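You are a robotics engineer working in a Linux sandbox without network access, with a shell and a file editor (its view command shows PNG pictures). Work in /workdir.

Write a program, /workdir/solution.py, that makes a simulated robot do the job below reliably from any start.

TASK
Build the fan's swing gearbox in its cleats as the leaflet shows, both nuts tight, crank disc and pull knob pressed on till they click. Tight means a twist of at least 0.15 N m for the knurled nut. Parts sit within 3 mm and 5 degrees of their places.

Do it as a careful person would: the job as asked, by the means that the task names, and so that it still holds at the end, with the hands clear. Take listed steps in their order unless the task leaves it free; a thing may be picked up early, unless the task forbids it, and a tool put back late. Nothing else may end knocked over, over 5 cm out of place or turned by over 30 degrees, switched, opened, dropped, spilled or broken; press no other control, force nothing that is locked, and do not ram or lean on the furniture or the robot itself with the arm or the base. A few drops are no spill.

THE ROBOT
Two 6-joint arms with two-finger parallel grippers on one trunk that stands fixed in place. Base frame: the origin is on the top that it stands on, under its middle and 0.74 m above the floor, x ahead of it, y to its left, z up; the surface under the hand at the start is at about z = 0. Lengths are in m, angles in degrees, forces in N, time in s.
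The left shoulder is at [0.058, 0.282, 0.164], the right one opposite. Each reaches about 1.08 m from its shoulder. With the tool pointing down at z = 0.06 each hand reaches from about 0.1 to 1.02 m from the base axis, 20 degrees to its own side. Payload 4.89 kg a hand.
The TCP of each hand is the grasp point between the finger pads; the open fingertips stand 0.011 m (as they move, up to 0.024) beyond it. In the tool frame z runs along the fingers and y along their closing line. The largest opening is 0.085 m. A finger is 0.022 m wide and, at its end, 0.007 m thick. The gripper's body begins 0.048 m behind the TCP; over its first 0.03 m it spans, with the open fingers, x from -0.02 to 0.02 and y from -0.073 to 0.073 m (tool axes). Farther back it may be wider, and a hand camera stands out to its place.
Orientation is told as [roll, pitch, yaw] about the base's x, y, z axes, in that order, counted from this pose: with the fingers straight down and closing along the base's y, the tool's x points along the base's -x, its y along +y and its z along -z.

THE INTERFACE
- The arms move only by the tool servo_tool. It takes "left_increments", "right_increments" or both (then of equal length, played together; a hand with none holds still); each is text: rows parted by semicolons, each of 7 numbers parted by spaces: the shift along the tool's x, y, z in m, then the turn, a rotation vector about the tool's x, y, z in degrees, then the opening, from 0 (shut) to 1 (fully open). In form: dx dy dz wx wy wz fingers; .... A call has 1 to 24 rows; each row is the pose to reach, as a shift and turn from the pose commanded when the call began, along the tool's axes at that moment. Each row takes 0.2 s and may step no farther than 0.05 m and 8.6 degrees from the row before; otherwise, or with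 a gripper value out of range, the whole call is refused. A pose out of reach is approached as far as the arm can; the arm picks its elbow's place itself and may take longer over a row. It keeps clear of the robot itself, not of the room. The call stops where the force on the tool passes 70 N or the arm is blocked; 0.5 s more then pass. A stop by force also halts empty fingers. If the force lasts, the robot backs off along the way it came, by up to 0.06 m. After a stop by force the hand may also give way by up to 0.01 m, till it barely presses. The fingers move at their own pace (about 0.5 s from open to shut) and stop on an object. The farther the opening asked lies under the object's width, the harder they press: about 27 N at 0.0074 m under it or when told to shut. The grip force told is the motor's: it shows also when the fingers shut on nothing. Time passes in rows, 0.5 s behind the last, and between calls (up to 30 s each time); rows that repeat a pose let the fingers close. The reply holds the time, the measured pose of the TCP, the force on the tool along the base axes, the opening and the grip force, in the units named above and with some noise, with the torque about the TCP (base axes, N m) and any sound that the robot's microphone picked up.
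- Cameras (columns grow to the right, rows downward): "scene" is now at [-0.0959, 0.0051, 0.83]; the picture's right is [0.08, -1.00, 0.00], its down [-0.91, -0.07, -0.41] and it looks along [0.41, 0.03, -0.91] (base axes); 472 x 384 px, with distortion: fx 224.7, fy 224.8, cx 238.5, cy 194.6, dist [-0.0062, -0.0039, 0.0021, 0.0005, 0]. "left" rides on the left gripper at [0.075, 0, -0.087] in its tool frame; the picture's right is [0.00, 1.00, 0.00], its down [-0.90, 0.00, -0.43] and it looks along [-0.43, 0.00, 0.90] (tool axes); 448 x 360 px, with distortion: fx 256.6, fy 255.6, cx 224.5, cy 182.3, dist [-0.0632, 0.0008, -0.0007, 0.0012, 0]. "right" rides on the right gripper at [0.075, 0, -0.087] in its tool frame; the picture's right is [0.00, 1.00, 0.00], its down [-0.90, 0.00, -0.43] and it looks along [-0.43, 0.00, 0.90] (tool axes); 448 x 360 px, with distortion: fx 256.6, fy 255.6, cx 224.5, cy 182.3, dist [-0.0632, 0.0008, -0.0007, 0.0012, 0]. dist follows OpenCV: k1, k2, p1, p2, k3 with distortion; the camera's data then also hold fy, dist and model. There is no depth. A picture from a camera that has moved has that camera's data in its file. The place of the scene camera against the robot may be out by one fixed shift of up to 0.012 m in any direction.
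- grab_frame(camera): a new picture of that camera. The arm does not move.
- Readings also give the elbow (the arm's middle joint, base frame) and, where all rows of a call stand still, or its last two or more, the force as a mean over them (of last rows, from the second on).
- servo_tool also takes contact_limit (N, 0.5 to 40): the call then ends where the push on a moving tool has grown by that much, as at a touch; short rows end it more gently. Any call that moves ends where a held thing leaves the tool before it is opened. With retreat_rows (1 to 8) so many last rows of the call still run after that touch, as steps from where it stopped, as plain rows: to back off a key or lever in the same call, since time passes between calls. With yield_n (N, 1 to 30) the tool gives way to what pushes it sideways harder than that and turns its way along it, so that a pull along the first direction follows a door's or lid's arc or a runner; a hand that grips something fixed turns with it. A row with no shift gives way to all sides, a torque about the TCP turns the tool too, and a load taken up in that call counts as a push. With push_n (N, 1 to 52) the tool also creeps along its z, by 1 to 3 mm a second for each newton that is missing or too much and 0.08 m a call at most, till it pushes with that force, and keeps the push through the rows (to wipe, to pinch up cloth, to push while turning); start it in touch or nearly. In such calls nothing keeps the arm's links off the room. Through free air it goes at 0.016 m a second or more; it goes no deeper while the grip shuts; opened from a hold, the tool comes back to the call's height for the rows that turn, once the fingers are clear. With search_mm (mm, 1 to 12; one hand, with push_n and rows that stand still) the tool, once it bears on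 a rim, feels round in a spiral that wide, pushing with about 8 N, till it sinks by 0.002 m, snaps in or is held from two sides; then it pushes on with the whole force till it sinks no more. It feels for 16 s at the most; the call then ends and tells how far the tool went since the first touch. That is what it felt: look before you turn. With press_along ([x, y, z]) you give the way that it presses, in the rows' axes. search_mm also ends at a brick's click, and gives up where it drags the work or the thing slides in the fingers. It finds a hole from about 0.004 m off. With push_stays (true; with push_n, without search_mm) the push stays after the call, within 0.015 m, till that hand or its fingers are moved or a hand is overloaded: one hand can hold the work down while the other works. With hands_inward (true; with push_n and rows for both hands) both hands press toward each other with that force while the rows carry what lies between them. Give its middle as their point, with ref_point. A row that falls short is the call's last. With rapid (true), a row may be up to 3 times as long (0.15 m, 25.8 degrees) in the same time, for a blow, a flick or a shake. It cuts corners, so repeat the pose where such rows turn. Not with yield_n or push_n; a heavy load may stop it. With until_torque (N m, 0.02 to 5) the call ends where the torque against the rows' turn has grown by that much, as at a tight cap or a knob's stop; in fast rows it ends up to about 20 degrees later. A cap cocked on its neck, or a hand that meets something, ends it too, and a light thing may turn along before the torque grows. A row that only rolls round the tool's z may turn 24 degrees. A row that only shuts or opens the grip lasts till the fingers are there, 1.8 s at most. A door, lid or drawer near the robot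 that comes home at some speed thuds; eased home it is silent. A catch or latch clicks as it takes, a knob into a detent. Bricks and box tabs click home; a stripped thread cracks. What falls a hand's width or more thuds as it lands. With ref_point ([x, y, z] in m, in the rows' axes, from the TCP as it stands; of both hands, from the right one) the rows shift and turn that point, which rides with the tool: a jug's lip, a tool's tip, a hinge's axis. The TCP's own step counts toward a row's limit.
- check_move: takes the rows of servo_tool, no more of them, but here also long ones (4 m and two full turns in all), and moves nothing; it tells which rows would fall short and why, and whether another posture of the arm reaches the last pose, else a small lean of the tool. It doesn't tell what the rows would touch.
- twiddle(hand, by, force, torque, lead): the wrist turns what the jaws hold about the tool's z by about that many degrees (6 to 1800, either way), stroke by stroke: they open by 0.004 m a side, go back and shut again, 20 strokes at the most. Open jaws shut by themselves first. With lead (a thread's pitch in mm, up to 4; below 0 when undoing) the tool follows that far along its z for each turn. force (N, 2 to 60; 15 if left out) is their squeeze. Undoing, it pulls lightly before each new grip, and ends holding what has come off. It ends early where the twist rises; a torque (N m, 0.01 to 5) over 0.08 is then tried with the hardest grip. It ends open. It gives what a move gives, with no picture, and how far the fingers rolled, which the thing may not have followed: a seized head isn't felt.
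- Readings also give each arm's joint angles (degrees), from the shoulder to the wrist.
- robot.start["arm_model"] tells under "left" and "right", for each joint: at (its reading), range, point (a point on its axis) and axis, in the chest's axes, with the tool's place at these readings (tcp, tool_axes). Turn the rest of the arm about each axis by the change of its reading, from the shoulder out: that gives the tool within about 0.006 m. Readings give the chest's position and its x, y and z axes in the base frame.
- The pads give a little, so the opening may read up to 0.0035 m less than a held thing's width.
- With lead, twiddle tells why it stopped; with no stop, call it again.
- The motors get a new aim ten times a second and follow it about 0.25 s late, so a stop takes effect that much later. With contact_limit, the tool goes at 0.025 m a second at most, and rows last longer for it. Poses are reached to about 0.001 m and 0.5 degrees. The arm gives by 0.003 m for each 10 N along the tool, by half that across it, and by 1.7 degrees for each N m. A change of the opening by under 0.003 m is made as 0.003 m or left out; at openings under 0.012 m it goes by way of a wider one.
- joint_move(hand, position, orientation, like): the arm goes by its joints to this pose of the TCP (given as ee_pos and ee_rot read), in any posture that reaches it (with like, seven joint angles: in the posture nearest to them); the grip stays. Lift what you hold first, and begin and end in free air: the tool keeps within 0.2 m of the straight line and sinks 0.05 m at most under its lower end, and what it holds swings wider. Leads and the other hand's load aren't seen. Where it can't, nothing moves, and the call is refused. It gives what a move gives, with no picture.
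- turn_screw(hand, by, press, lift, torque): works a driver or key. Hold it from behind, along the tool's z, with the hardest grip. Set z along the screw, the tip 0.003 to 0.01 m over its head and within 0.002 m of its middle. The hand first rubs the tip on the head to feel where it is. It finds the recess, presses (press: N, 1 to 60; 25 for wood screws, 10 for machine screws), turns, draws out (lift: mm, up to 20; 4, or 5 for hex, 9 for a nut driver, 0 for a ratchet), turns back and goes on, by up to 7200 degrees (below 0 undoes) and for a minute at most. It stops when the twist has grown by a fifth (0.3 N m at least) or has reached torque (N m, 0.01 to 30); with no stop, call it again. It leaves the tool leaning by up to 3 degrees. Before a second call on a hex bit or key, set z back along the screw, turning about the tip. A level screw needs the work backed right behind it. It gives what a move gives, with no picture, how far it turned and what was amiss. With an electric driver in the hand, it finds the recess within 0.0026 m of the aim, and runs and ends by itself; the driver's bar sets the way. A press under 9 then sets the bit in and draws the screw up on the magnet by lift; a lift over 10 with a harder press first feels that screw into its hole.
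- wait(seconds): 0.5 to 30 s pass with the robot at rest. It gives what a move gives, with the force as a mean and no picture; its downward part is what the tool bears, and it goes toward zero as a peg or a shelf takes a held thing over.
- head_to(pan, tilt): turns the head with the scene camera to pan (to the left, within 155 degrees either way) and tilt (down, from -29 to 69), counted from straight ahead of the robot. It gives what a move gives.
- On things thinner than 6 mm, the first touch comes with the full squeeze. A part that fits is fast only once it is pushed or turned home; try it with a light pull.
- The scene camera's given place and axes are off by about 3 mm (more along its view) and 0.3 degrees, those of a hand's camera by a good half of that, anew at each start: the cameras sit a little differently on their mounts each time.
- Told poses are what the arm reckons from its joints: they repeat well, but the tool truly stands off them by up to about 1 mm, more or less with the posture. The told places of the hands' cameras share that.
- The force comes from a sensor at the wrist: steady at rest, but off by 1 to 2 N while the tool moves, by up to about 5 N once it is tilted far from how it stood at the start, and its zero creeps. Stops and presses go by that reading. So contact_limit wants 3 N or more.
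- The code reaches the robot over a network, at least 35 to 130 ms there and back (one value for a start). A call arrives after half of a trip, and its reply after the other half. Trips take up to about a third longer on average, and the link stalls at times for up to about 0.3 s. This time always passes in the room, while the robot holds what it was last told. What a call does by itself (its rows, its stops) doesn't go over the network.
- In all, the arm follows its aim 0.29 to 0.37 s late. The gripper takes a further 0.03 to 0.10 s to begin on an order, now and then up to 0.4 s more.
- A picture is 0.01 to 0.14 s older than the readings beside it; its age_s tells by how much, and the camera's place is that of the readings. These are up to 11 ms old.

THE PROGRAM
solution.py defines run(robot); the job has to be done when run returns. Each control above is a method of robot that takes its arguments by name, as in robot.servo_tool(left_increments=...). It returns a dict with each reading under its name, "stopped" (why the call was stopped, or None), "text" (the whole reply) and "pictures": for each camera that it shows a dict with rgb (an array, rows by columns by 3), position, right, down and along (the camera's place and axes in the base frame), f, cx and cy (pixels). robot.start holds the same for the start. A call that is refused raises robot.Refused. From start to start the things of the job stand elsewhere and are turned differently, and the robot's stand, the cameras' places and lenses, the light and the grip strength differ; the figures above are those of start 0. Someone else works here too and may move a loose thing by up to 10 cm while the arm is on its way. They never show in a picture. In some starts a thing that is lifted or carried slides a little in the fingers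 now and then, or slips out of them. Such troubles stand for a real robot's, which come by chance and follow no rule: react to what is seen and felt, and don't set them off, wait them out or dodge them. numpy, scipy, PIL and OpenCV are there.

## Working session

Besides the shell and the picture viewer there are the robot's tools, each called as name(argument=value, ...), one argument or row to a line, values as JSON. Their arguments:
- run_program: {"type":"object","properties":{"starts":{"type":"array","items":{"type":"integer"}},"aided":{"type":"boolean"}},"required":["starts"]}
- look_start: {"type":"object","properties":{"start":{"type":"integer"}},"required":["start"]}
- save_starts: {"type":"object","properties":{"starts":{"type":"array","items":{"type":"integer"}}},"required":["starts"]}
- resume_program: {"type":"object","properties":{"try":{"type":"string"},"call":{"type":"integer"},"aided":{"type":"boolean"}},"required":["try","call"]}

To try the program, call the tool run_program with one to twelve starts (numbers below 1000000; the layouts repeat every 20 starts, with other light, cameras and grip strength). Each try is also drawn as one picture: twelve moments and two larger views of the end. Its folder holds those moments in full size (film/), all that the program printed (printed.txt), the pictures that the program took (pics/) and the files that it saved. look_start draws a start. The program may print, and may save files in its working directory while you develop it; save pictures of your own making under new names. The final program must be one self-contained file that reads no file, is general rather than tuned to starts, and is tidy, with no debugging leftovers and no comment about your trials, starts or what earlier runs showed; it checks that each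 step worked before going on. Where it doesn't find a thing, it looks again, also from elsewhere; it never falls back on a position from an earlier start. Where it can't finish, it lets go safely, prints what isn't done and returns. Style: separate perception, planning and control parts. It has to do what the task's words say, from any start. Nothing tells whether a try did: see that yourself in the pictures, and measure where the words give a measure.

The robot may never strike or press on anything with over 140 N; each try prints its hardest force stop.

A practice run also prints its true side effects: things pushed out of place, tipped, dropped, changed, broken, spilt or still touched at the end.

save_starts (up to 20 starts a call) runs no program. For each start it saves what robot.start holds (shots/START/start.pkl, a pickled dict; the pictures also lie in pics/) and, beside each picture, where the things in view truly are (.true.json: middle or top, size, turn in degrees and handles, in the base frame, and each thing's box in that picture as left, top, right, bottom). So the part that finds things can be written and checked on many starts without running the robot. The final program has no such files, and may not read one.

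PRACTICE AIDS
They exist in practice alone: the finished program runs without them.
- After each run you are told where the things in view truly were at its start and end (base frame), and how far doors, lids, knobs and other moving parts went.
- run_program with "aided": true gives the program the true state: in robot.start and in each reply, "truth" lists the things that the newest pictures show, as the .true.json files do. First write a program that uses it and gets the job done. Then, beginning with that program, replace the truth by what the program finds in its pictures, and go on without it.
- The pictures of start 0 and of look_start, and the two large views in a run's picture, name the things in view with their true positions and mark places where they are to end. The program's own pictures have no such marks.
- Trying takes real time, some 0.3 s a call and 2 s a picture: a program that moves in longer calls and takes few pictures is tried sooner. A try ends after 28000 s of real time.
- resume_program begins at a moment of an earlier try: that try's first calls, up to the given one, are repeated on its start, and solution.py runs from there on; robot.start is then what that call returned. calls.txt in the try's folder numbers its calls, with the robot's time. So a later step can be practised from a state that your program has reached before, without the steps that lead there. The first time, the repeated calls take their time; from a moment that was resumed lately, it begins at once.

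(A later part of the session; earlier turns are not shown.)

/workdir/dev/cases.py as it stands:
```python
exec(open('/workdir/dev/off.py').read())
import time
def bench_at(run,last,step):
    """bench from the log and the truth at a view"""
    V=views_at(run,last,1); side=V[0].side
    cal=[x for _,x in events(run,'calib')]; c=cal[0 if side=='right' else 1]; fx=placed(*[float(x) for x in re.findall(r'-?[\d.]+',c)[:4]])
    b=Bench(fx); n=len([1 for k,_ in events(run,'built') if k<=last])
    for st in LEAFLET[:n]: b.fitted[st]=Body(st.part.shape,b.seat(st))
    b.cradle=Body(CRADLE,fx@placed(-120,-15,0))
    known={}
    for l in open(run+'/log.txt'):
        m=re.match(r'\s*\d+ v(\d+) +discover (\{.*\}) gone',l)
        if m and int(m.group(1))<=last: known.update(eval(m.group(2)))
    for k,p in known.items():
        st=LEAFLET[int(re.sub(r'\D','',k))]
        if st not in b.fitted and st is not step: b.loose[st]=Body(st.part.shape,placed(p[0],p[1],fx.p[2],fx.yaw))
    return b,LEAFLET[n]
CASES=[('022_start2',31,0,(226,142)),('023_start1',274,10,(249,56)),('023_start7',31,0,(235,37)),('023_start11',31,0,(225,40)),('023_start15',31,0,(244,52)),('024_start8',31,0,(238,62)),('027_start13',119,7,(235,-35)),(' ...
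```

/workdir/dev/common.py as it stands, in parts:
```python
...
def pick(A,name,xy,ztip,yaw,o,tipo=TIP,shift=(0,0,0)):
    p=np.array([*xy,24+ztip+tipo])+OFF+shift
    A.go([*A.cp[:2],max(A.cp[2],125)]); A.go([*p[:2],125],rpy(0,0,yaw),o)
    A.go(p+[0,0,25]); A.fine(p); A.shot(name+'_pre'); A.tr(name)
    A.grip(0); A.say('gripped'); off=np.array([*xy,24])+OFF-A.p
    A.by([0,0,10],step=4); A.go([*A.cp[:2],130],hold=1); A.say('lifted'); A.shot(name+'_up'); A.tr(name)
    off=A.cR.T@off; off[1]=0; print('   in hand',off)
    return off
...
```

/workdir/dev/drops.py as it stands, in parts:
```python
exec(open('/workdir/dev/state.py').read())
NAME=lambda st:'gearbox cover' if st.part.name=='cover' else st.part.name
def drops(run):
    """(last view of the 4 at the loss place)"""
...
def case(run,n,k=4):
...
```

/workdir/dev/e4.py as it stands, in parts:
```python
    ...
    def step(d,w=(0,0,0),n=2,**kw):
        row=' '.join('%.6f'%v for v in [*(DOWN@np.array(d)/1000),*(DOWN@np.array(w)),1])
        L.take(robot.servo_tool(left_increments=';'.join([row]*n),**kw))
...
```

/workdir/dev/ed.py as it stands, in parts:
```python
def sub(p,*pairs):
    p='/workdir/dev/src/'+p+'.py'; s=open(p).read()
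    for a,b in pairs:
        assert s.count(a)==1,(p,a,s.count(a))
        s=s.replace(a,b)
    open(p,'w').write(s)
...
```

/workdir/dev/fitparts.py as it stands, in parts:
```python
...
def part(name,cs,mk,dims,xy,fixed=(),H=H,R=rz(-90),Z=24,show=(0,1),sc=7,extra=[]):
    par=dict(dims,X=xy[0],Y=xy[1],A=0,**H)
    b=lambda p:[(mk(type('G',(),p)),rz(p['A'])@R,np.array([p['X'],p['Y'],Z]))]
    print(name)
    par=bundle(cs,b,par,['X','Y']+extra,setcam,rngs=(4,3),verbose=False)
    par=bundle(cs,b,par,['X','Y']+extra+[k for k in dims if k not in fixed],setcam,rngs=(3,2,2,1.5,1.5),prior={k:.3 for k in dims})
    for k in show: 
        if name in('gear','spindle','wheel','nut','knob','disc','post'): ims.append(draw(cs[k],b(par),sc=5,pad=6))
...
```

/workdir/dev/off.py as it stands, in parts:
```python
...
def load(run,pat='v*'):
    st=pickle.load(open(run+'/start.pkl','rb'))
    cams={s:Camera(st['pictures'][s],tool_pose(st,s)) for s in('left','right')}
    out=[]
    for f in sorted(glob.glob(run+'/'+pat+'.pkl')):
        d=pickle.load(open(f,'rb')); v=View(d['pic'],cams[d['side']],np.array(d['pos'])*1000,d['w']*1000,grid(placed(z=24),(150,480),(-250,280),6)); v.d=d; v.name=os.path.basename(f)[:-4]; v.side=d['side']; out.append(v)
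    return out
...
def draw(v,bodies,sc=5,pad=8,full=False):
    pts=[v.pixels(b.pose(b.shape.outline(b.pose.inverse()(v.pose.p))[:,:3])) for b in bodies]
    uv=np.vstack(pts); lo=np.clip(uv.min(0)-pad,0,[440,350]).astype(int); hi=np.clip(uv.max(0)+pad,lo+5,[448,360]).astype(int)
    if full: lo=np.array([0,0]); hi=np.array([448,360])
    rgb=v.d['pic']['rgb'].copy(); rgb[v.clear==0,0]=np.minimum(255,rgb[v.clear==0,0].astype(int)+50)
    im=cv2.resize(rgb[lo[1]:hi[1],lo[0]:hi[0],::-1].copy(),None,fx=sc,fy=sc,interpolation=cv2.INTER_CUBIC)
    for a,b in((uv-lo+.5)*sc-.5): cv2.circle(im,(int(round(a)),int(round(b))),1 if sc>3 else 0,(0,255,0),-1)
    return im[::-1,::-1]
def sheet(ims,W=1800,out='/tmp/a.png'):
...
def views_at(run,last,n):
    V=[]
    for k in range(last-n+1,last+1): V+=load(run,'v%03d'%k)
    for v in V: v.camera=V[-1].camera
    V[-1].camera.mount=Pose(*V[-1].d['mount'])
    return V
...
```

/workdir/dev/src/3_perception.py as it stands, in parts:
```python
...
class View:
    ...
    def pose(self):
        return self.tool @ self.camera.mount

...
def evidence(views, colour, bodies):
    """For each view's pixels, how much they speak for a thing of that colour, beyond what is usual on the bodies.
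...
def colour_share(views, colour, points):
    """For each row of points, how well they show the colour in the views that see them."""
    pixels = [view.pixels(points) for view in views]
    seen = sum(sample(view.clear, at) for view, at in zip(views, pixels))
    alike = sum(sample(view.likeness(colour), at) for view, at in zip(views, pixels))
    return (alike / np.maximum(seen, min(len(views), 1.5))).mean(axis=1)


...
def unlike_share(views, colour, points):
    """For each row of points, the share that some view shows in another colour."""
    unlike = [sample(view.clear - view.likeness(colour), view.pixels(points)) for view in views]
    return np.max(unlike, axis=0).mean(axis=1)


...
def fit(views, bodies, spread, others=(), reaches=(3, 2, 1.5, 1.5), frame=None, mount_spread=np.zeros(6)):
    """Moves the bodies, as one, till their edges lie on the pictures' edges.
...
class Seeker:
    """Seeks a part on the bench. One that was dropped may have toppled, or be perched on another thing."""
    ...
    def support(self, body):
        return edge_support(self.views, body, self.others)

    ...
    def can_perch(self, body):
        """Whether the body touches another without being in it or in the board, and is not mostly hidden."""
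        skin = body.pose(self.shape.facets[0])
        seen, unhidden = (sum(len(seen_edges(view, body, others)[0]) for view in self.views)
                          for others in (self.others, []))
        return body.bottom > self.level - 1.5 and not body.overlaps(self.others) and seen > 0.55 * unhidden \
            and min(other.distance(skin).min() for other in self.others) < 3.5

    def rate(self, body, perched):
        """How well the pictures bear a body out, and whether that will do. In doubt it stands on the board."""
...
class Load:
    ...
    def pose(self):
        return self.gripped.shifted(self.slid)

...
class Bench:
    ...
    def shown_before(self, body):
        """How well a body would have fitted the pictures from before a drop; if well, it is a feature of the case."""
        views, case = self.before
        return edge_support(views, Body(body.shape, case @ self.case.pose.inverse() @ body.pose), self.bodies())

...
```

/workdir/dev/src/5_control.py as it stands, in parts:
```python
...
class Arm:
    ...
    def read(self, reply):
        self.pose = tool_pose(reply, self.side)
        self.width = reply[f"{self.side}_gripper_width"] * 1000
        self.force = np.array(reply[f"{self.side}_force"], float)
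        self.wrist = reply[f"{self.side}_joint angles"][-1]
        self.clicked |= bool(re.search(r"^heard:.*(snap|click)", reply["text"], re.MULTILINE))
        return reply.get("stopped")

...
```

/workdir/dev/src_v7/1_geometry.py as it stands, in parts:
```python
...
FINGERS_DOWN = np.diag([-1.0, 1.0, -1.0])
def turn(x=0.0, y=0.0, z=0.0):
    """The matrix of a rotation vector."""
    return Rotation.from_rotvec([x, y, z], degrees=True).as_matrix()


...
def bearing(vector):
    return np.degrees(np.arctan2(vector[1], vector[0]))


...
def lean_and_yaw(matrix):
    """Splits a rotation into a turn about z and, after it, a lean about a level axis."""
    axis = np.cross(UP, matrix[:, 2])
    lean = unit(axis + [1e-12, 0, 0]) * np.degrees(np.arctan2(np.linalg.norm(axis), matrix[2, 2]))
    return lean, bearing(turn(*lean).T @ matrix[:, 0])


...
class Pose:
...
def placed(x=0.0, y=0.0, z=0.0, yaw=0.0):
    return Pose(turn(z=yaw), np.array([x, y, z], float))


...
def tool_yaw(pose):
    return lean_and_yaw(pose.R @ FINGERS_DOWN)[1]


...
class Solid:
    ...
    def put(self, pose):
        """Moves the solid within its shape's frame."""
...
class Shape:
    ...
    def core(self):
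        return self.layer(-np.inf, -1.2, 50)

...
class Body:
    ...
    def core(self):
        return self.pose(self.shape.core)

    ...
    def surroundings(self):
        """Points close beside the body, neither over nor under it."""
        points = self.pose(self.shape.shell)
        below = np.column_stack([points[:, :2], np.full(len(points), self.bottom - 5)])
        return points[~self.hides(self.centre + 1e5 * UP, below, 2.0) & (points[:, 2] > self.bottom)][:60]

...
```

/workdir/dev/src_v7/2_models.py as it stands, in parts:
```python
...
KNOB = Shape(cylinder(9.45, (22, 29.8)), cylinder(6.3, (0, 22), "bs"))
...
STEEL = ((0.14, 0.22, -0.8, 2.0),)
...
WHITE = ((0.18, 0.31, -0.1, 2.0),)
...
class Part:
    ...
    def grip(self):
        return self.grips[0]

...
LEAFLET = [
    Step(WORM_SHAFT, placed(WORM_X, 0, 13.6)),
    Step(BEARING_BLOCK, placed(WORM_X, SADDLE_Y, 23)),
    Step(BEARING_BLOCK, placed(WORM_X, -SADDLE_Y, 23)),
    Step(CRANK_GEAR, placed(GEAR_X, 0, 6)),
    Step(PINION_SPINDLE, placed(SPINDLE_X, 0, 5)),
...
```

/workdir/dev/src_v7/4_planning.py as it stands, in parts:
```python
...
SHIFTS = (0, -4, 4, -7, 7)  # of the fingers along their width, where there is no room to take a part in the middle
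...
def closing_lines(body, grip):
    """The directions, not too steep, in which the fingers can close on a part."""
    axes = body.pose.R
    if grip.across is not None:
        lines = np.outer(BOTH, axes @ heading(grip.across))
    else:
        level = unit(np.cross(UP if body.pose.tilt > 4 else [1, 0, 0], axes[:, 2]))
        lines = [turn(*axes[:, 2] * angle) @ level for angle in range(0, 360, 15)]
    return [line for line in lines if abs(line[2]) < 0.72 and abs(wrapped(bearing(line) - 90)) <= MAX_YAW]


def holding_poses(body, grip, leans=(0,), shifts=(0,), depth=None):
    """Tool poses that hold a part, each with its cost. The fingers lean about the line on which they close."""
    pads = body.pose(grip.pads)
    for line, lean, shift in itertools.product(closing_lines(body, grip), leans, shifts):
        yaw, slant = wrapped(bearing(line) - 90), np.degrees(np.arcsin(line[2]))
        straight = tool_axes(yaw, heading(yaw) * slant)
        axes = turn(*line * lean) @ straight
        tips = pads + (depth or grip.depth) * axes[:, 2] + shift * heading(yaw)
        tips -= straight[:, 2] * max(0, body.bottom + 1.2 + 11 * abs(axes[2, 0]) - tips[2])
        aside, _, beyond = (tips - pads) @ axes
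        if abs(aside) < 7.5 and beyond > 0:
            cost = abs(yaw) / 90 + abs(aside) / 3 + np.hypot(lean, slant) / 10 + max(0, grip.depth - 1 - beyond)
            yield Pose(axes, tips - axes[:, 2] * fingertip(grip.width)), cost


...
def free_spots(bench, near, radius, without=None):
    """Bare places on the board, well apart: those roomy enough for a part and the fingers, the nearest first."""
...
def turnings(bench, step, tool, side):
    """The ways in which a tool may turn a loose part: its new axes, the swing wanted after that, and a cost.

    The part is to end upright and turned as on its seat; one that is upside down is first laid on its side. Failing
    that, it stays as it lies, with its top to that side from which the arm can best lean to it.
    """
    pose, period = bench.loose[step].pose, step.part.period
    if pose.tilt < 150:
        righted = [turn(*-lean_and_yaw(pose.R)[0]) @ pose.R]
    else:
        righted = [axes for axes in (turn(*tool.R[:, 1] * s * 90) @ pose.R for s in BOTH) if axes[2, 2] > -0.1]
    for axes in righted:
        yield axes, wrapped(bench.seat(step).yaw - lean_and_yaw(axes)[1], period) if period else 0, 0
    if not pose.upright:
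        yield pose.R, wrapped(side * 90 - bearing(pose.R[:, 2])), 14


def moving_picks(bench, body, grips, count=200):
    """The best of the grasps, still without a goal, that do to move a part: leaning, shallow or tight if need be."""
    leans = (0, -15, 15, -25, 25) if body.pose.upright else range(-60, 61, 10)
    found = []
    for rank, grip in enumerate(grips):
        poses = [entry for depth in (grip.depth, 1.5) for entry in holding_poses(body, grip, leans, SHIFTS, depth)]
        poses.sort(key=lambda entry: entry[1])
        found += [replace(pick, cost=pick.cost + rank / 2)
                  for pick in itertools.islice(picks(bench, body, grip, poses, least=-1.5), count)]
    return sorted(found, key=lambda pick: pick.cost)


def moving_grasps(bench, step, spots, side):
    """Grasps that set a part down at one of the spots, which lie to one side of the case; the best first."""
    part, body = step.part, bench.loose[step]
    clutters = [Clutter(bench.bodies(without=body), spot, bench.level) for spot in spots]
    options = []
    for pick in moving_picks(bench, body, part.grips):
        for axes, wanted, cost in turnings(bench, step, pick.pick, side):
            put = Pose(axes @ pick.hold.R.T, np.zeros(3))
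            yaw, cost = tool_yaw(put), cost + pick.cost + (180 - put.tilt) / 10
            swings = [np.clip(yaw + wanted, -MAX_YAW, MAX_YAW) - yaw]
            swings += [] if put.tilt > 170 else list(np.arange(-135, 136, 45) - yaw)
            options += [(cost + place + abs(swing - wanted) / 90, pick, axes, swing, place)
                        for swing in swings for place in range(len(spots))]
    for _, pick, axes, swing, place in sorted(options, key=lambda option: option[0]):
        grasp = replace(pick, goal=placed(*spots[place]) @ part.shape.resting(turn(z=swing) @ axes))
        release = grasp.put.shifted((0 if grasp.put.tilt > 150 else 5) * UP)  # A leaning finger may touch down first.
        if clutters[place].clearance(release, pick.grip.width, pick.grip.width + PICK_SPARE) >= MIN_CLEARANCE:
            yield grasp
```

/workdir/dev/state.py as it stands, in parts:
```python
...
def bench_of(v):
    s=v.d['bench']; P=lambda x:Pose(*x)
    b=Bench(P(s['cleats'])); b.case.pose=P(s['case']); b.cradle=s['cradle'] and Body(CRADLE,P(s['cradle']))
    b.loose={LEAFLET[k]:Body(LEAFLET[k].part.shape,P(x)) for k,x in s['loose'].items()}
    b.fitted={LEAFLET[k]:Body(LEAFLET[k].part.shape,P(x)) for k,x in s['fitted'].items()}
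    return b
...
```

```bash
cd /workdir; tail -3 /tmp/bd.txt; sed -n 284,331p dev/src/3_perception.py; cat dev/state.py dev/ed.py dev/off.py; grep -n "v1[3-9][0-9]\|v2" runs/030_start10/log.txt | grep -v "slid\|descend" | cut -c1-220 | head -50
```

```text
60 ok   024_start8    31 worm shaft       true [238.  62.  32.]  67 | [238.  62.  33.]   8 e0.75 old0.28 merit 2.06 1 / 1.80 1 9s
61 ok   027_start13  119 cover            true [235. -35.  62.]  27 | [235. -35.  63.]  26 e0.71 old0.13 merit 2.32 1 / 2.20 1 20s
62 ok   027_start4    49 bearing block    true [279.  35.  30.]   0 | [279.  35.  30.]   0 e0.82 old0.07 merit 2.64 1 / 2.50 1 15s

def fit(views, bodies, spread, others=(), reaches=(3, 2, 1.5, 1.5), frame=None, mount_spread=np.zeros(6)):
    """Moves the bodies, as one, till their edges lie on the pictures' edges.

    `spread` tells how far they may be off, in three shifts and three turns of the frame (the base's axes at the first
    body, unless given). With `mount_spread` the camera's mount is calibrated along with them.
    """
    frame = frame or placed(*bodies[0].pose.p)
    starts, camera = [body.pose for body in bodies], views[0].camera
    spreads = np.concatenate([spread, mount_spread])
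    mounted = camera.told.inverse() @ camera.mount
    change = np.concatenate([np.zeros(6), mounted.p, rotation_vector(mounted.R)])
    for reach in reaches:
        rows, offsets, trust = [], [], []
        for view, body in itertools.product(views, bodies):
            points, pixels, across, worth, vague = seen_edges(view, body, [*bodies, *others])
            offset, clear = nearest_edges(view, pixels, across, reach)
            pull = np.column_stack([np.sum((view.pixels(points + d) - view.pixels(points - d)) * across, axis=1)
                                    for d in np.eye(3) / 2])
            rows.append(np.hstack([sign * block @ pivot.R for sign, pivot in ((1, frame), (-1, view.pose))
                                   for block in (pull, np.radians(np.cross(points - pivot.p, pull)))]))
            offsets.append(offset)
            trust.append(2 * worth * clear * (EDGE_NOISE / vague) ** 2)
        rows, offsets, trust = np.vstack(rows) * spreads, np.concatenate(offsets), np.concatenate(trust)
        step, so_far = np.zeros(12), change / np.where(spreads > 0, spreads, np.inf)
        for scale in (reach, reach / 2, reach / 4, reach / 5):
            weighted = rows.T * trust / (1 + ((offsets - rows @ step) / scale) ** 2)
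            step = np.linalg.solve(weighted @ rows + np.eye(12), weighted @ offsets - so_far)
        change += step * spreads
        for body, start in zip(bodies, starts):
            body.pose = frame @ Pose(turn(*change[3:6]), change[:3]) @ frame.inverse() @ start
        if np.any(mount_spread):
            camera.mount = camera.told @ Pose(turn(*change[9:]), change[6:9])


def grid(frame, xs, ys, spacing):
    """Spots in a rectangle of a frame's x-y plane."""
    return frame([(x, y, 0.0) for x in np.arange(xs[0], xs[1] + 1e-6, spacing)
                  for y in np.arange(ys[0], ys[1] + 1e-6, spacing)])


def find_case(views):
    """The rough pose of the case, by its four cleats, or None."""
    spots = grid(placed(z=20), (80, 750), (-550, 550), 5)
    found = []
    for pose in search(views, CLEATS, WOOD, spots, [placed(yaw=yaw) for yaw in range(0, 180, 6)]):
        cleats = Body(CLEATS, pose)
        fit(views, [cleats], (9, 9, 5, 0, 0, 5), reaches=(5, 4, 3, 2, 1.5))
exec(open('/workdir/dev/off.py').read())
import time
def bench_of(v):
    s=v.d['bench']; P=lambda x:Pose(*x)
    b=Bench(P(s['cleats'])); b.case.pose=P(s['case']); b.cradle=s['cradle'] and Body(CRADLE,P(s['cradle']))
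    b.loose={LEAFLET[k]:Body(LEAFLET[k].part.shape,P(x)) for k,x in s['loose'].items()}
    b.fitted={LEAFLET[k]:Body(LEAFLET[k].part.shape,P(x)) for k,x in s['fitted'].items()}
    return b
def lastview(run): return int(sorted(glob.glob(run+'/v*.pkl'))[-1][-7:-4])
def sub(p,*pairs):
    p='/workdir/dev/src/'+p+'.py'; s=open(p).read()
    for a,b in pairs:
        assert s.count(a)==1,(p,a,s.count(a))
        s=s.replace(a,b)
    open(p,'w').write(s)
def block(p,start,end,new):
    p='/workdir/dev/src/'+p+'.py'; s=open(p).read(); i=s.index(start); j=s.index(end,i) if end else len(s)
    open(p,'w').write(s[:i]+new+s[j:])
import sys,pickle,glob,cv2,numpy as np
np.set_printoptions(precision=2,suppress=True,linewidth=200)
import os
src=''.join(open(f).read() for f in sorted(glob.glob('/workdir/dev/src/*.py')))
exec(compile(src,'src','exec'))
def load(run,pat='v*'):
    st=pickle.load(open(run+'/start.pkl','rb'))
    cams={s:Camera(st['pictures'][s],tool_pose(st,s)) for s in('left','right')}
    out=[]
    for f in sorted(glob.glob(run+'/'+pat+'.pkl')):
        d=pickle.load(open(f,'rb')); v=View(d['pic'],cams[d['side']],np.array(d['pos'])*1000,d['w']*1000,grid(placed(z=24),(150,480),(-250,280),6)); v.d=d; v.name=os.path.basename(f)[:-4]; v.side=d['side']; out.append(v)
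    return out
SH={'worm shaft':WORM,'bearing block':BLOCK,'large crank gear':GEAR,'pinion spindle':SPINDLE,'worm wheel':WHEEL,'clutch ring':RING,'gearbox cover':COVER,'knurled nut':NUT,'crank disc':DISC,'pull knob':KNOB,'gear case':CASE}
def truths(v):
    return [(t['name'],Body(SH[t['name']],placed(t['centre'][0]*1000,t['centre'][1]*1000,t['foot_top_z'][0]*1000,t['yaw']))) for t in v.d['truth'] if t['name'] in SH]
def draw(v,bodies,sc=5,pad=8,full=False):
    pts=[v.pixels(b.pose(b.shape.outline(b.pose.inverse()(v.pose.p))[:,:3])) for b in bodies]
    uv=np.vstack(pts); lo=np.clip(uv.min(0)-pad,0,[440,350]).astype(int); hi=np.clip(uv.max(0)+pad,lo+5,[448,360]).astype(int)
    if full: lo=np.array([0,0]); hi=np.array([448,360])
    rgb=v.d['pic']['rgb'].copy(); rgb[v.clear==0,0]=np.minimum(255,rgb[v.clear==0,0].astype(int)+50)
    im=cv2.resize(rgb[lo[1]:hi[1],lo[0]:hi[0],::-1].copy(),None,fx=sc,fy=sc,interpolation=cv2.INTER_CUBIC)
    for a,b in((uv-lo+.5)*sc-.5): cv2.circle(im,(int(round(a)),int(round(b))),1 if sc>3 else 0,(0,255,0),-1)
    return im[::-1,::-1]
def sheet(ims,W=1800,out='/tmp/a.png'):
    rows=[[]];w=0
    for i in ims:
        i=i[:,:W]
        if w+i.shape[1]>W: rows.append([]);w=0
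        rows[-1].append(i);w+=i.shape[1]
    o=[]
    for r in rows:
        h=max(i.shape[0] for i in r); x=np.hstack([np.pad(i,((0,h-i.shape[0]),(0,0),(0,0))) for i in r]); o.append(np.pad(x,((0,0),(0,W-x.shape[1]),(0,0))))
    cv2.imwrite(out,np.vstack(o))

import re,copy
PARTS={('gearbox cover' if s.part.name=='cover' else s.part.name):s.part for s in LEAFLET}
def views_at(run,last,n):
    V=[]
    for k in range(last-n+1,last+1): V+=load(run,'v%03d'%k)
    for v in V: v.camera=V[-1].camera
    V[-1].camera.mount=Pose(*V[-1].d['mount'])
    return V
def all_truth(V):
    T={}
    for v in V:
        for n,b in truths(v): T[n,tuple(np.round(b.pose.p[:2]/8))]=(n,b)
    out=[]
    for n,b in T.values():
        if not any(n==m and gap(b.pose.p,o.pose.p)<4 for m,o in out): out.append((n,b))
    return out
def events(run,word):
    for l in open(run+'/log.txt'):
        m=re.match(r'\s*\d+ v(\d+) +'+word+r' (.*)',l)
        if m: yield int(m.group(1)),m.group(2)
def fixed(run):
    c=[x for _,x in events(run,'calib')][-1]; v=[float(x) for x in re.findall(r'-?[\d.]+',c)[:4]]
    return placed(*v)
def mk(fx,others):
    b=Bench(fx); b.bodies=lambda without=None:others; return b
91: 736 v132 misfit knurled nut None case [-0.6 -0. ] 0.2  TRUE [239, -124] z24 yaw 123 tilt 180
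92: 746 v136   perched knurled nut [ 239.  -123.2   26.8] tilt 2 yaw 9 e0.79 m2.12 merit 2.47 1 False  TRUE [239, -124] z24 yaw 123 tilt 180
93: 746 v136 discover {'nut8': [239, -123, 180]} gone []
94: 773 v139   perched knurled nut [ 239.  -123.6   30.5] tilt 175 yaw -59 e0.86 m2.23 merit 2.59 1 True  TRUE [239, -124] z24 yaw 123 tilt 180
95: 773 v139 confirm knurled nut 3 [ 239.  -123.6   37. ] yaw -135.0 tilt 180.0 e0.83 c0.74 b0.79 TRUE [239, -124] z24 yaw 123 tilt 180
96: 837 v141   load d [-0.2 -0.  -0. ] [-0.1 -0.  -0. ] e0.75 est [ 238.6 -123.4   37.1] yaw -148.7 tilt 179.9  TRUE [238, -124] z24 yaw 123 tilt 180
97: 839 v141 take True knurled nut yaw 90 -> -45 lean 0 -> 0 hold [-4.  0. 12.] grip 22.7/8 sp 12 cost 2.3 w 22.4 call 633
98: 855 v141 rearrange None call 641
99: 863 v144   perched knurled nut [ 325.5 -112.1   30.3] tilt 178 yaw 109 e0.83 m2.19 merit 2.55 1 False  TRUE [325, -113] z24 yaw -12 tilt 180
100: 863 v144 confirm knurled nut 3 [ 325.5 -112.2   37. ] yaw -45.0 tilt 180.0 e0.83 c0.75 b1.00 TRUE [325, -113] z24 yaw -12 tilt 180
101: 904 v146   load d [-0.1  0.  -0. ] [-0. -0. -0.] e0.77 est [ 325.6 -112.2   37. ] yaw 155.9 tilt 179.9  TRUE [325, -112] z24 yaw -12 tilt 180
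102: 907 v146 take True knurled nut yaw -0 -> 135 lean 0 -> 0 hold [ 0.  0. 12.] grip 22.7/8 sp 12 cost 0.0 w 22.4 call 669
103: 922 v146 rearrange None call 677
104: 933 v149   perched knurled nut [ 325.8 -112.5   30.8] tilt 175 yaw -2 e0.86 m2.21 merit 2.58 1 False  TRUE [326, -113] z24 yaw 123 tilt 180
105: 933 v149 confirm knurled nut 3 [ 325.9 -112.5   37. ] yaw -45.0 tilt 180.0 e0.84 c0.76 b1.00 TRUE [326, -113] z24 yaw 123 tilt 180
106: 972 v151   load d [-0.1  0.  -0. ] [ 0. -0. -0.] e0.70 est [ 326.2 -112.3   36.8] yaw 31.8 tilt 179.9  TRUE [326, -112] z24 yaw 123 tilt 180
107: 974 v151 take True knurled nut yaw -15 -> 120 lean 0 -> 0 hold [ 0.  0. 12.] grip 22.7/8 sp 12 cost 0.2 w 22.8 call 710
108: 990 v151 rearrange None call 718
109:1000 v154   perched knurled nut [ 326.3 -112.8   30.3] tilt 178 yaw 67 e0.85 m2.20 merit 2.57 1 False  TRUE [326, -113] z24 yaw -102 tilt 180
110:1000 v154 confirm knurled nut 3 [ 326.2 -112.8   37. ] yaw -75.0 tilt 180.0 e0.85 c0.73 b1.00 TRUE [326, -113] z24 yaw -102 tilt 180
111:1034 v156   load d [-0.1  0.   0. ] [ 0. -0. -0.] e0.71 est [ 326.3 -112.8   37.1] yaw -93.6 tilt 179.9  TRUE [326, -113] z24 yaw -101 tilt 180
112:1036 v156 take True knurled nut yaw -45 -> 120 lean 0 -> 0 hold [ 0.  0. 12.] grip 22.7/8 sp 12 cost 0.5 w 22.4 call 752
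113:1052 v156 rearrange None call 760
114:1062 v159   perched knurled nut [ 325.9 -112.1   29.8] tilt 176 yaw 116 e0.84 m2.18 merit 2.54 1 False  TRUE [325, -113] z24 yaw 64 tilt 180
115:1062 v159 confirm knurled nut 3 [ 325.7 -112.1   37. ] yaw -120.0 tilt 180.0 e0.82 c0.73 b0.99 TRUE [325, -113] z24 yaw 64 tilt 180
116:1098 v161   load d [-0.2  0.  -0. ] [-0.  0. -0.] e0.70 est [ 326.  -111.9   37. ] yaw -123.6 tilt 179.9  TRUE [326, -112] z24 yaw 64 tilt 180
117:1101 v161 take True knurled nut yaw -0 -> -140 lean 0 -> 0 hold [ 0.  0. 12.] grip 22.7/8 sp 12 cost 0.0 w 22.8 call 786
118:1116 v161 rearrange None call 794
119:1127 v164   perched knurled nut [ 325.8 -112.8   30.2] tilt 177 yaw 160 e0.85 m2.21 merit 2.57 1 False  TRUE [325, -113] z24 yaw -77 tilt 180
120:1127 v164 confirm knurled nut 3 [ 325.7 -112.8   37. ] yaw -60.0 tilt 180.0 e0.85 c0.72 b1.00 TRUE [325, -113] z24 yaw -77 tilt 180
121:1165 v166   load d [-0.1 -0.  -0. ] [ 0. -0.  0.] e0.77 est [ 325.  -112.5   36.8] yaw 138.2 tilt 180.0  TRUE [324, -112] z24 yaw -77 tilt 180
122:1168 v166 take True knurled nut yaw -0 -> 140 lean 0 -> 0 hold [ 0.  0. 12.] grip 22.7/8 sp 12 cost 0.0 w 22.8 call 826
123:1183 v166 rearrange None call 834
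124:1194 v169   perched knurled nut [ 325.7 -112.7   30.7] tilt 177 yaw 146 e0.83 m2.19 merit 2.56 1 False  TRUE [325, -113] z24 yaw 63 tilt 180
125:1194 v169 confirm knurled nut 3 [ 325.7 -112.7   37. ] yaw -135.0 tilt 180.0 e0.83 c0.74 b1.00 TRUE [325, -113] z24 yaw 63 tilt 180
126:1228 v171   load d [-0.2  0.   0. ] [ 0. -0. -0.] e0.73 est [ 325.8 -113.1   37.1] yaw 149.6 tilt 180.0  TRUE [325, -113] z24 yaw 63 tilt 180
127:1231 v171 take True knurled nut yaw 0 -> -135 lean 0 -> 0 hold [ 0.  0. 12.] grip 22.7/8 sp 12 cost 0.0 w 22.8 call 859
128:1246 v171 rearrange None call 867
129:1257 v174   perched knurled nut [ 325.5 -112.5   30.8] tilt 176 yaw 2 e0.86 m2.21 merit 2.57 1 False  TRUE [325, -113] z24 yaw -71 tilt 180
130:1257 v174 confirm knurled nut 3 [ 325.6 -112.5   37. ] yaw -120.0 tilt 180.0 e0.83 c0.72 b1.00 TRUE [325, -113] z24 yaw -71 tilt 180
131:1290 v176   load d [-0.2  0.   0. ] [-0. -0. -0.] e0.77 est [ 326.2 -112.9   37. ] yaw -85.1 tilt 180.0  TRUE [325, -113] z24 yaw -71 tilt 180
132:1293 v176 take True knurled nut yaw 30 -> -120 lean 0 -> 0 hold [ 0.  0. 12.] grip 22.7/8 sp 12 cost 0.3 w 22.4 call 903
133:1309 v176 rearrange None call 911
134:1319 v179   perched knurled nut [ 325.9 -112.7   30.2] tilt 176 yaw 178 e0.85 m2.20 merit 2.57 1 False  TRUE [325, -113] z24 yaw 139 tilt 180
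135:1319 v179 confirm knurled nut 3 [ 325.9 -112.7   37. ] yaw 30.0 tilt 180.0 e0.84 c0.72 b1.00 TRUE [325, -113] z24 yaw 139 tilt 180
136:1355 v181   load d [-0.1 -0.  -0. ] [-0.1 -0.  -0. ] e0.76 est [ 326.  -112.6   37. ] yaw -47.6 tilt 179.9  TRUE [325, -113] z24 yaw 139 tilt 180
137:1358 v181 take True knurled nut yaw -0 -> 60 lean 0 -> 0 hold [ 0.  0. 12.] grip 22.7/8 sp 12 cost 0.0 w 22.8 call 941
138:1370 v181 rearrange None call 948
139:1374 v181 worm shaft, bearing block, bearing block, large crank gear, pinion spindle, worm wheel, clutch ring, cover, Stopped: the knurled nut would not go on.
```

```bash
cd /workdir; cat > /tmp/t.py <<'E'
exec(open('/workdir/dev/state.py').read())
v=load('runs/030_start10','v146')[0]
b=bench_of(v); step=LEAFLET[8]
print(b.loose.keys().__len__(), [LEAFLET.index(k) for k in b.loose])
if step not in b.loose:
    v=load('runs/030_start10','v145')[0]; b=bench_of(v)
body=b.loose[step]; print(body.pose.p,body.pose.tilt)
P=moving_picks(b,body,step.part.grips)
print(len(P))
import collections
c=collections.Counter()
for p in P: c[(round(180-p.pick.tilt),p.grip.height)]+=1
print(sorted(c.items()))
spots=free_spots(b,b.case.pose.p+[90,-70,0],body.shape.radius,without=body); spots=[s for s in spots if s[1]<b.case.pose.p[1]][:3]
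print(spots)
n=0
t=time.time()
for g in moving_grasps(b,step,spots,-1):
    if g.goal.tilt<170:
        n+=1
        if n<25: print('pick yaw %.0f lean %s put yaw %.0f lean %s goal tilt %.0f cost %.1f'%(tool_yaw(g.pick),lean_and_yaw(g.pick.R@FINGERS_DOWN)[0],tool_yaw(g.put),lean_and_yaw(g.put.R@FINGERS_DOWN)[0],g.goal.tilt,g.cost),g.hold.p)
        else: break
print(n,time.time()-t)
E
OMP_NUM_THREADS=1 python /tmp/t.py; grep -n "take True knurled" runs/028_start11/log.txt | cut -c1-200
```

```text
4 [10, 11, 9, 8]
[ 325.47 -112.16   37.01] 180.0
400
[((0, 8), 200), ((0, 10.5), 200)]
[array([ 325.23, -112.47,   24.02]), array([325.28, -72.47,  24.02]), array([ 365.23, -112.52,   24.02])]
0 8.059786081314087
73: 544 v105 take True knurled nut yaw 0 -> -0 lean 0 -> 0 hold [ 0.   0.  27.8] grip 22.7/8 sp 12 cost 1.3 w 23.0 call 456
```

```bash
cd /workdir; python - <<'E'
exec(open('dev/ed.py').read())
sub('4_planning',
("UP if body.pose.tilt > 4 else [1, 0, 0]","UP if 4 < body.pose.tilt < 176 else [1, 0, 0]"),
("def moving_picks(bench, body, grips, count=200):","def moving_picks(bench, body, grips, count=260):"),
("""    for rank, grip in enumerate(grips):
        poses = [entry for depth in (grip.depth, 1.5) for entry in holding_poses(body, grip, leans, SHIFTS, depth)]
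""","""    for (rank, grip), lean in itertools.product(enumerate(grips), leans):
        poses = [entry for depth in (grip.depth, 1.5) for entry in holding_poses(body, grip, lean, SHIFTS, depth)]
"""),
("least=-1.5), count)]","least=-1.5), count // len(leans))]"),
("def holding_poses(body, grip, leans=(0,), shifts=(0,), depth=None):","def holding_poses(body, grip, lean=0, shifts=(0,), depth=None):"),
("for line, lean, shift in itertools.product(closing_lines(body, grip), leans, shifts):","for line, shift in itertools.product(closing_lines(body, grip), shifts):"),
)
E
grep -n "holding_poses" dev/src/*.py; OMP_NUM_THREADS=1 python /tmp/t.py
```

```text
dev/src/4_planning.py:84:def holding_poses(body, grip, lean=0, shifts=(0,), depth=None):
dev/src/4_planning.py:132:    poses = holding_poses(body, part.grip, shifts=(0, -3.5, 3.5))
dev/src/4_planning.py:179:        poses = [entry for depth in (grip.depth, 1.5) for entry in holding_poses(body, grip, lean, SHIFTS, depth)]
dev/src/6_job.py:321:        side = arm.sign if any(self.route(pose) for pose, _ in holding_poses(seated, step.part.grip)) else -arm.sign
dev/src/6_job.py:343:        grasps = sorted(picks(self.bench, nut, part.grip, holding_poses(nut, part.grip)), key=lambda pick: pick.cost)
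4 [10, 11, 9, 8]
[ 325.47 -112.16   37.01] 180.0
261
[((0, 8), 20), ((0, 10.5), 20), ((10, 8), 40), ((10, 10.5), 40), ((20, 8), 40), ((30, 8), 39), ((40, 8), 36), ((50, 8), 13), ((60, 8), 13)]
[array([ 325.23, -112.47,   24.02]), array([325.28, -72.47,  24.02]), array([ 365.23, -112.52,   24.02])]
pick yaw 0 lean [  0. -20.   0.] put yaw -0 lean [ 0. 70.  0.] goal tilt 90 cost 4.8 [ 1.49  0.   14.75]
pick yaw 0 lean [  0. -20.   0.] put yaw 0 lean [ 0. 70.  0.] goal tilt 90 cost 4.8 [ 1.49  0.   14.75]
pick yaw 0 lean [  0. -20.   0.] put yaw -0 lean [ 0. 70.  0.] goal tilt 90 cost 4.9 [-1.46  0.   15.83]
pick yaw 0 lean [  0. -20.   0.] put yaw 0 lean [ 0. 70.  0.] goal tilt 90 cost 4.9 [-1.46  0.   15.83]
pick yaw 0 lean [  0. -20.   0.] put yaw -0 lean [ 0. 70.  0.] goal tilt 90 cost 4.9 [-2.27  0.   16.12]
pick yaw 0 lean [  0. -20.   0.] put yaw 0 lean [ 0. 70.  0.] goal tilt 90 cost 4.9 [-2.27  0.   16.12]
pick yaw -15 lean [ -5.18 -19.32   0.  ] put yaw -15 lean [18.12 67.61  0.  ] goal tilt 90 cost 5.0 [ 1.49  0.   14.75]
pick yaw -15 lean [ -5.18 -19.32   0.  ] put yaw -15 lean [18.12 67.61  0.  ] goal tilt 90 cost 5.1 [-1.46 -0.   15.83]
pick yaw -15 lean [ -5.18 -19.32   0.  ] put yaw -15 lean [18.12 67.61  0.  ] goal tilt 90 cost 5.1 [-2.27  0.   16.12]
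pick yaw -15 lean [ -5.18 -19.32   0.  ] put yaw -0 lean [ 0. 70.  0.] goal tilt 90 cost 5.0 [ 1.49  0.   14.75]
pick yaw 15 lean [  5.18 -19.32   0.  ] put yaw 15 lean [-18.12  67.61   0.  ] goal tilt 90 cost 5.2 [ 1.49  0.   14.75]
pick yaw -15 lean [ -5.18 -19.32   0.  ] put yaw -0 lean [ 0. 70.  0.] goal tilt 90 cost 5.1 [-1.46 -0.   15.83]
pick yaw -15 lean [ -5.18 -19.32   0.  ] put yaw -0 lean [ 0. 70.  0.] goal tilt 90 cost 5.1 [-2.27  0.   16.12]
pick yaw 0 lean [  0. -20.   0.] put yaw -45 lean [49.5 49.5  0. ] goal tilt 90 cost 4.8 [ 1.49  0.   14.75]
pick yaw -15 lean [ -5.18 -19.32   0.  ] put yaw -45 lean [49.5 49.5  0. ] goal tilt 90 cost 5.0 [ 1.49  0.   14.75]
pick yaw 0 lean [  0. -20.   0.] put yaw 45 lean [-49.5  49.5   0. ] goal tilt 90 cost 4.8 [ 1.49  0.   14.75]
pick yaw 15 lean [  5.18 -19.32   0.  ] put yaw -0 lean [ 0. 70.  0.] goal tilt 90 cost 5.2 [ 1.49  0.   14.75]
pick yaw 0 lean [  0. -20.   0.] put yaw -45 lean [49.5 49.5  0. ] goal tilt 90 cost 4.9 [-1.46  0.   15.83]
pick yaw -15 lean [ -5.18 -19.32   0.  ] put yaw -45 lean [49.5 49.5  0. ] goal tilt 90 cost 5.1 [-1.46 -0.   15.83]
pick yaw 0 lean [  0. -20.   0.] put yaw 45 lean [-49.5  49.5   0. ] goal tilt 90 cost 4.9 [-1.46  0.   15.83]
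pick yaw 0 lean [  0. -20.   0.] put yaw -45 lean [49.5 49.5  0. ] goal tilt 90 cost 4.9 [-2.27  0.   16.12]
pick yaw -15 lean [ -5.18 -19.32   0.  ] put yaw -45 lean [49.5 49.5  0. ] goal tilt 90 cost 5.1 [-2.27  0.   16.12]
pick yaw 0 lean [  0. -20.   0.] put yaw 45 lean [-49.5  49.5   0. ] goal tilt 90 cost 4.9 [-2.27  0.   16.12]
pick yaw 15 lean [  5.18 -19.32   0.  ] put yaw 45 lean [-49.5  49.5   0. ] goal tilt 90 cost 5.2 [ 1.49  0.   14.75]
25 3.158940076828003
```

```bash
cd /workdir; python - <<'E'
exec(open('dev/ed.py').read())
sub('4_planning',
("""            yaw, cost = tool_yaw(put), cost + pick.cost + (180 - put.tilt) / 10
""","""            yaw, lean = tool_yaw(put), 180 - put.tilt
            cost += pick.cost + lean / 10 + (lean / 45) ** 2
"""),
("[] if put.tilt > 170 else","[] if lean < 10 else"),
("bearing(pose.R[:, 2])), 14","bearing(pose.R[:, 2])), 17"))
E
cat dev/drops.py dev/bench_drops.py; cat > /tmp/t2.py <<'E'
exec(open('/workdir/dev/state.py').read())
V=views_at('runs/030_start12',188,4)
ims=[cv2.resize(v.d['pic']['rgb'][::-1,::-1,::-1].copy(),None,fx=2,fy=2,interpolation=cv2.INTER_CUBIC) for v in V]
sheet(ims,1800)
for v in V: print([ (t['name'],t['centre'],t['tilt'],t['yaw']) for t in v.d['truth'] if 'knob' in t['name']])
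E
python /tmp/t2.py
```

```text
exec(open('/workdir/dev/state.py').read())
NAME=lambda st:'gearbox cover' if st.part.name=='cover' else st.part.name
def drops(run):
    """(last view of the 4 at the loss place)"""
    L=open(run+'/log.txt').read().split('\n'); out=[]
    for i,l in enumerate(L):
        if 'INJECTED' in l or 'left the tool' in l:
            for m in L[i+1:]:
                if ' built ' in m or 'INJECTED' in m: break
                if ' perched ' in m or ' discover ' in m:
                    out.append(int(re.search(r' v(\d+)',m).group(1))); break
    return out
def case(run,n,k=4):
    V=views_at(run,n,k); b=bench_of(V[-1]); st=[s for s in LEAFLET if s not in b.fitted and s not in b.loose]
    st=st[0] if st else [s for s in LEAFLET if s not in b.fitted][0]
    b.loose.pop(st,None); b.dropped[st]=b.seat(st).p
    known=[x.centre for s,x in {**b.loose,**b.fitted}.items() if s.part is st.part]
    T=[t for v in V for t in v.d['truth'] if t['name']==NAME(st) and all(gap(np.array(t['centre'])*1000,c)>6 for c in known)]
    before(b,run,n)
    return V,b,st,(T[-1] if T else None)

def before(b,run,n):
    prev=[v for v,_ in events(run,'built') if v<n]
    if prev:
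        A=views_at(run,prev[-1],3); b.before=A,(Pose(*A[-1].d['bench']['case']) if A[-1].d.get('bench') else b.case.pose)
    else:
        k=[v for v,_ in events(run,'calib')][-1]; A=views_at(run,k-5,4); A[0].camera.mount=Pose(*load(run,'v%03d'%(k+1))[0].d['mount']); b.before=A,b.case.pose
exec(open('/workdir/dev/drops.py').read())
import multiprocessing as mp
exec(open('/workdir/dev/cases.py').read().split('\n',1)[1])
def old_case(name,n,k,xy):
    run='/workdir/runs/'+name; V=views_at(run,n,4); st=LEAFLET[k]; b,_=bench_at(run,n,st); b.dropped[st]=b.seat(st).p; before(b,run,n)
    T=[t for v in V for t in v.d['truth'] if t['name']==NAME(st)]
    return V,b,st,min(T,key=lambda t:gap(np.array(t['centre'])*1000,np.array(xy)))
JOBS=[(case,run,n) for run in sorted(glob.glob('/workdir/runs/02[8]_*')+glob.glob('/workdir/runs/03*')) for n in drops(run)]+[(old_case,*c) for c in CASES]
def job(i):
    f,*a=JOBS[i]; V,b,st,t=f(*a); t0=time.process_time()
    if not t: return '%2d no truth'%i
    S=Seeker(V,st.part,b,True); c=np.array(t['centre'])*1000
    body=S.find(b.spots(3),(),True,True)
    tilt=t['tilt']
    if st.part.twins: tilt=min(tilt,180-tilt)
    ok=body is not None and np.linalg.norm(body.centre-c)<5 and (abs(body.pose.tilt-tilt)<15 or st.part is WORM_SHAFT)
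    return '%2d %s %-12s %3d %-16s true %s %3d | %s %.0fs'%(i,'ok  ' if ok else 'MISS',os.path.basename(a[0]),a[1],st.part.name,c.round(),tilt,body and '%s %3d e%.2f old%.2f merit %.2f %d / %.2f %d'%(body.centre.round(),body.pose.tilt,S.support(body),b.shown_before(body),*S.rate(body,False),*S.rate(body,True)),time.process_time()-t0)
if __name__=='__main__':
    cv2.setNumThreads(1)
    with mp.Pool(2) as p:
        for r in p.imap(job,[int(x) for x in sys.argv[1:]] or range(len(JOBS))): print(r,flush=True)
[('pull knob', [0.229, -0.022, 0.074], 81, -134.0)]
[('pull knob', [0.229, -0.022, 0.074], 81, -134.0)]
[('pull knob', [0.229, -0.022, 0.074], 81, -134.0)]
[('pull knob', [0.229, -0.022, 0.074], 81, -134.0)]
```

View /tmp/a.png

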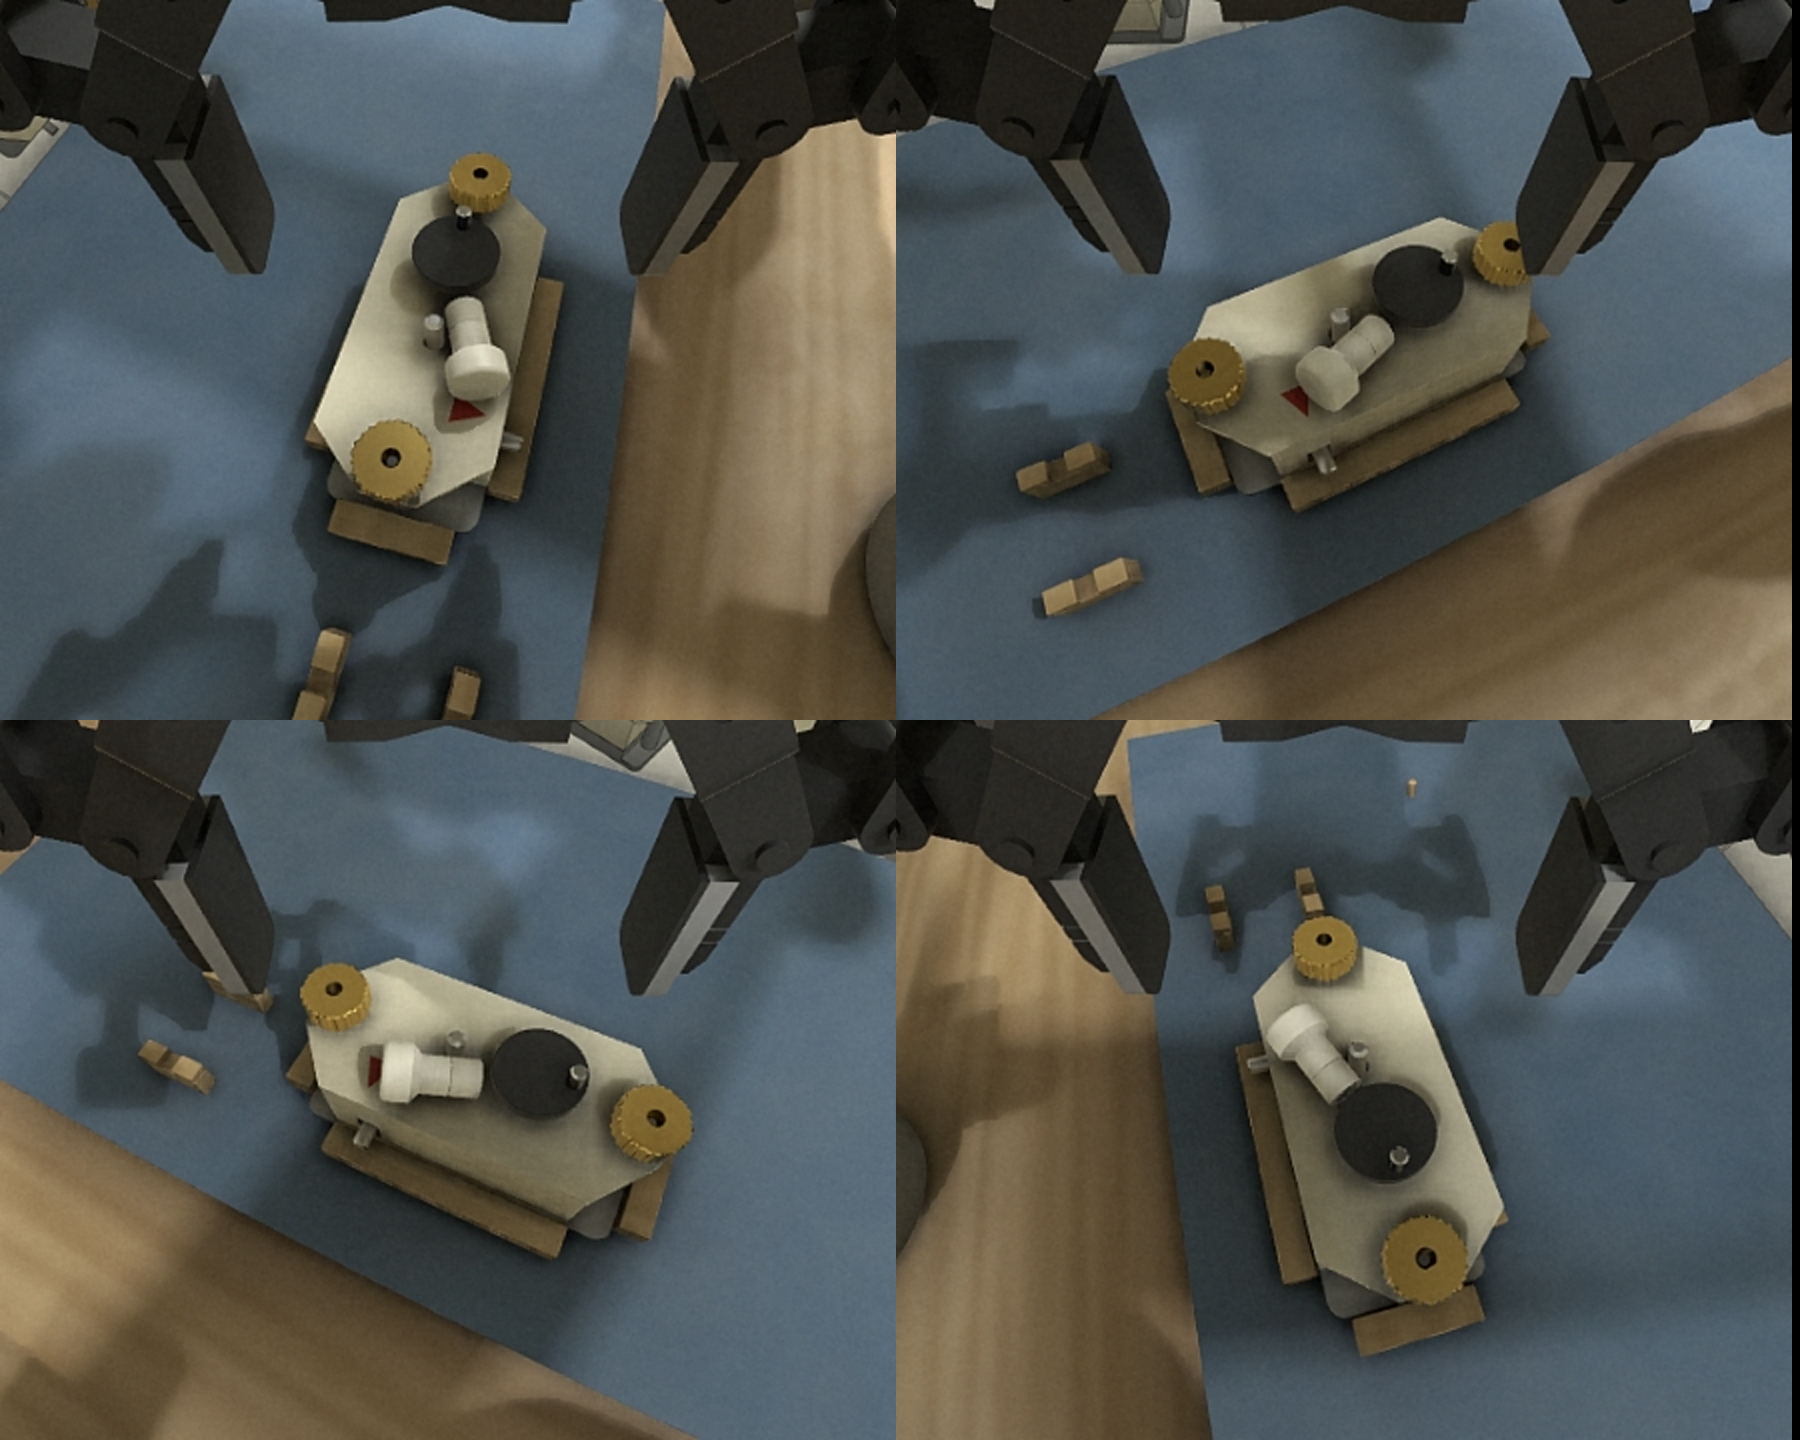

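```bash
cd /workdir; cat > /tmp/t3.py <<'E'
exec(open('/workdir/dev/drops.py').read())
V,b,st,t=case('/workdir/runs/030_start12',188)
S=Seeker(V,st.part,b,True)
c=np.array(t['centre'])*1000
best=[]
for yaw in range(0,360,15):
    R=turn(z=yaw)@turn(y=81.5); body=Body(KNOB,Pose(R,c-R@KNOB.centre))
    fit(V,[body],(3,3,3,10,10,10),S.others,(6,5,4,3),placed(*body.centre)); fit(V,[body],(3,3,3,10,10,10),S.others,frame=placed(*body.centre))
    best.append((S.support(body),yaw,body))
e,yaw,body=max(best,key=lambda x:x[0])
print(e,yaw,body.centre,body.pose.tilt,S.rate(body,True),S.can_perch(body),colour_share(V,WHITE,body.core[None]),unlike_share(V,WHITE,body.surroundings()[None]),b.shown_before(body))
E1=evidence(V,WHITE,S.others); E2=evidence(V,STEEL,S.others)
g=lambda e:cv2.cvtColor(np.clip((e[::-1,::-1]+.3)/.7*255,0,255).astype(np.uint8),cv2.COLOR_GRAY2BGR)
sheet([g(e) for e in E1]+[g(e) for e in E2]+[draw(v,[body],4) for v in V],1800)
E
OMP_NUM_THREADS=1 python /tmp/t3.py
```

```text
0.7077836755503714 105 [229.2  -22.06  74.65] 79.79378011423721 (np.float64(2.079642308114916), np.True_) True [0.86] [0.88] 0.08577379506036724
```

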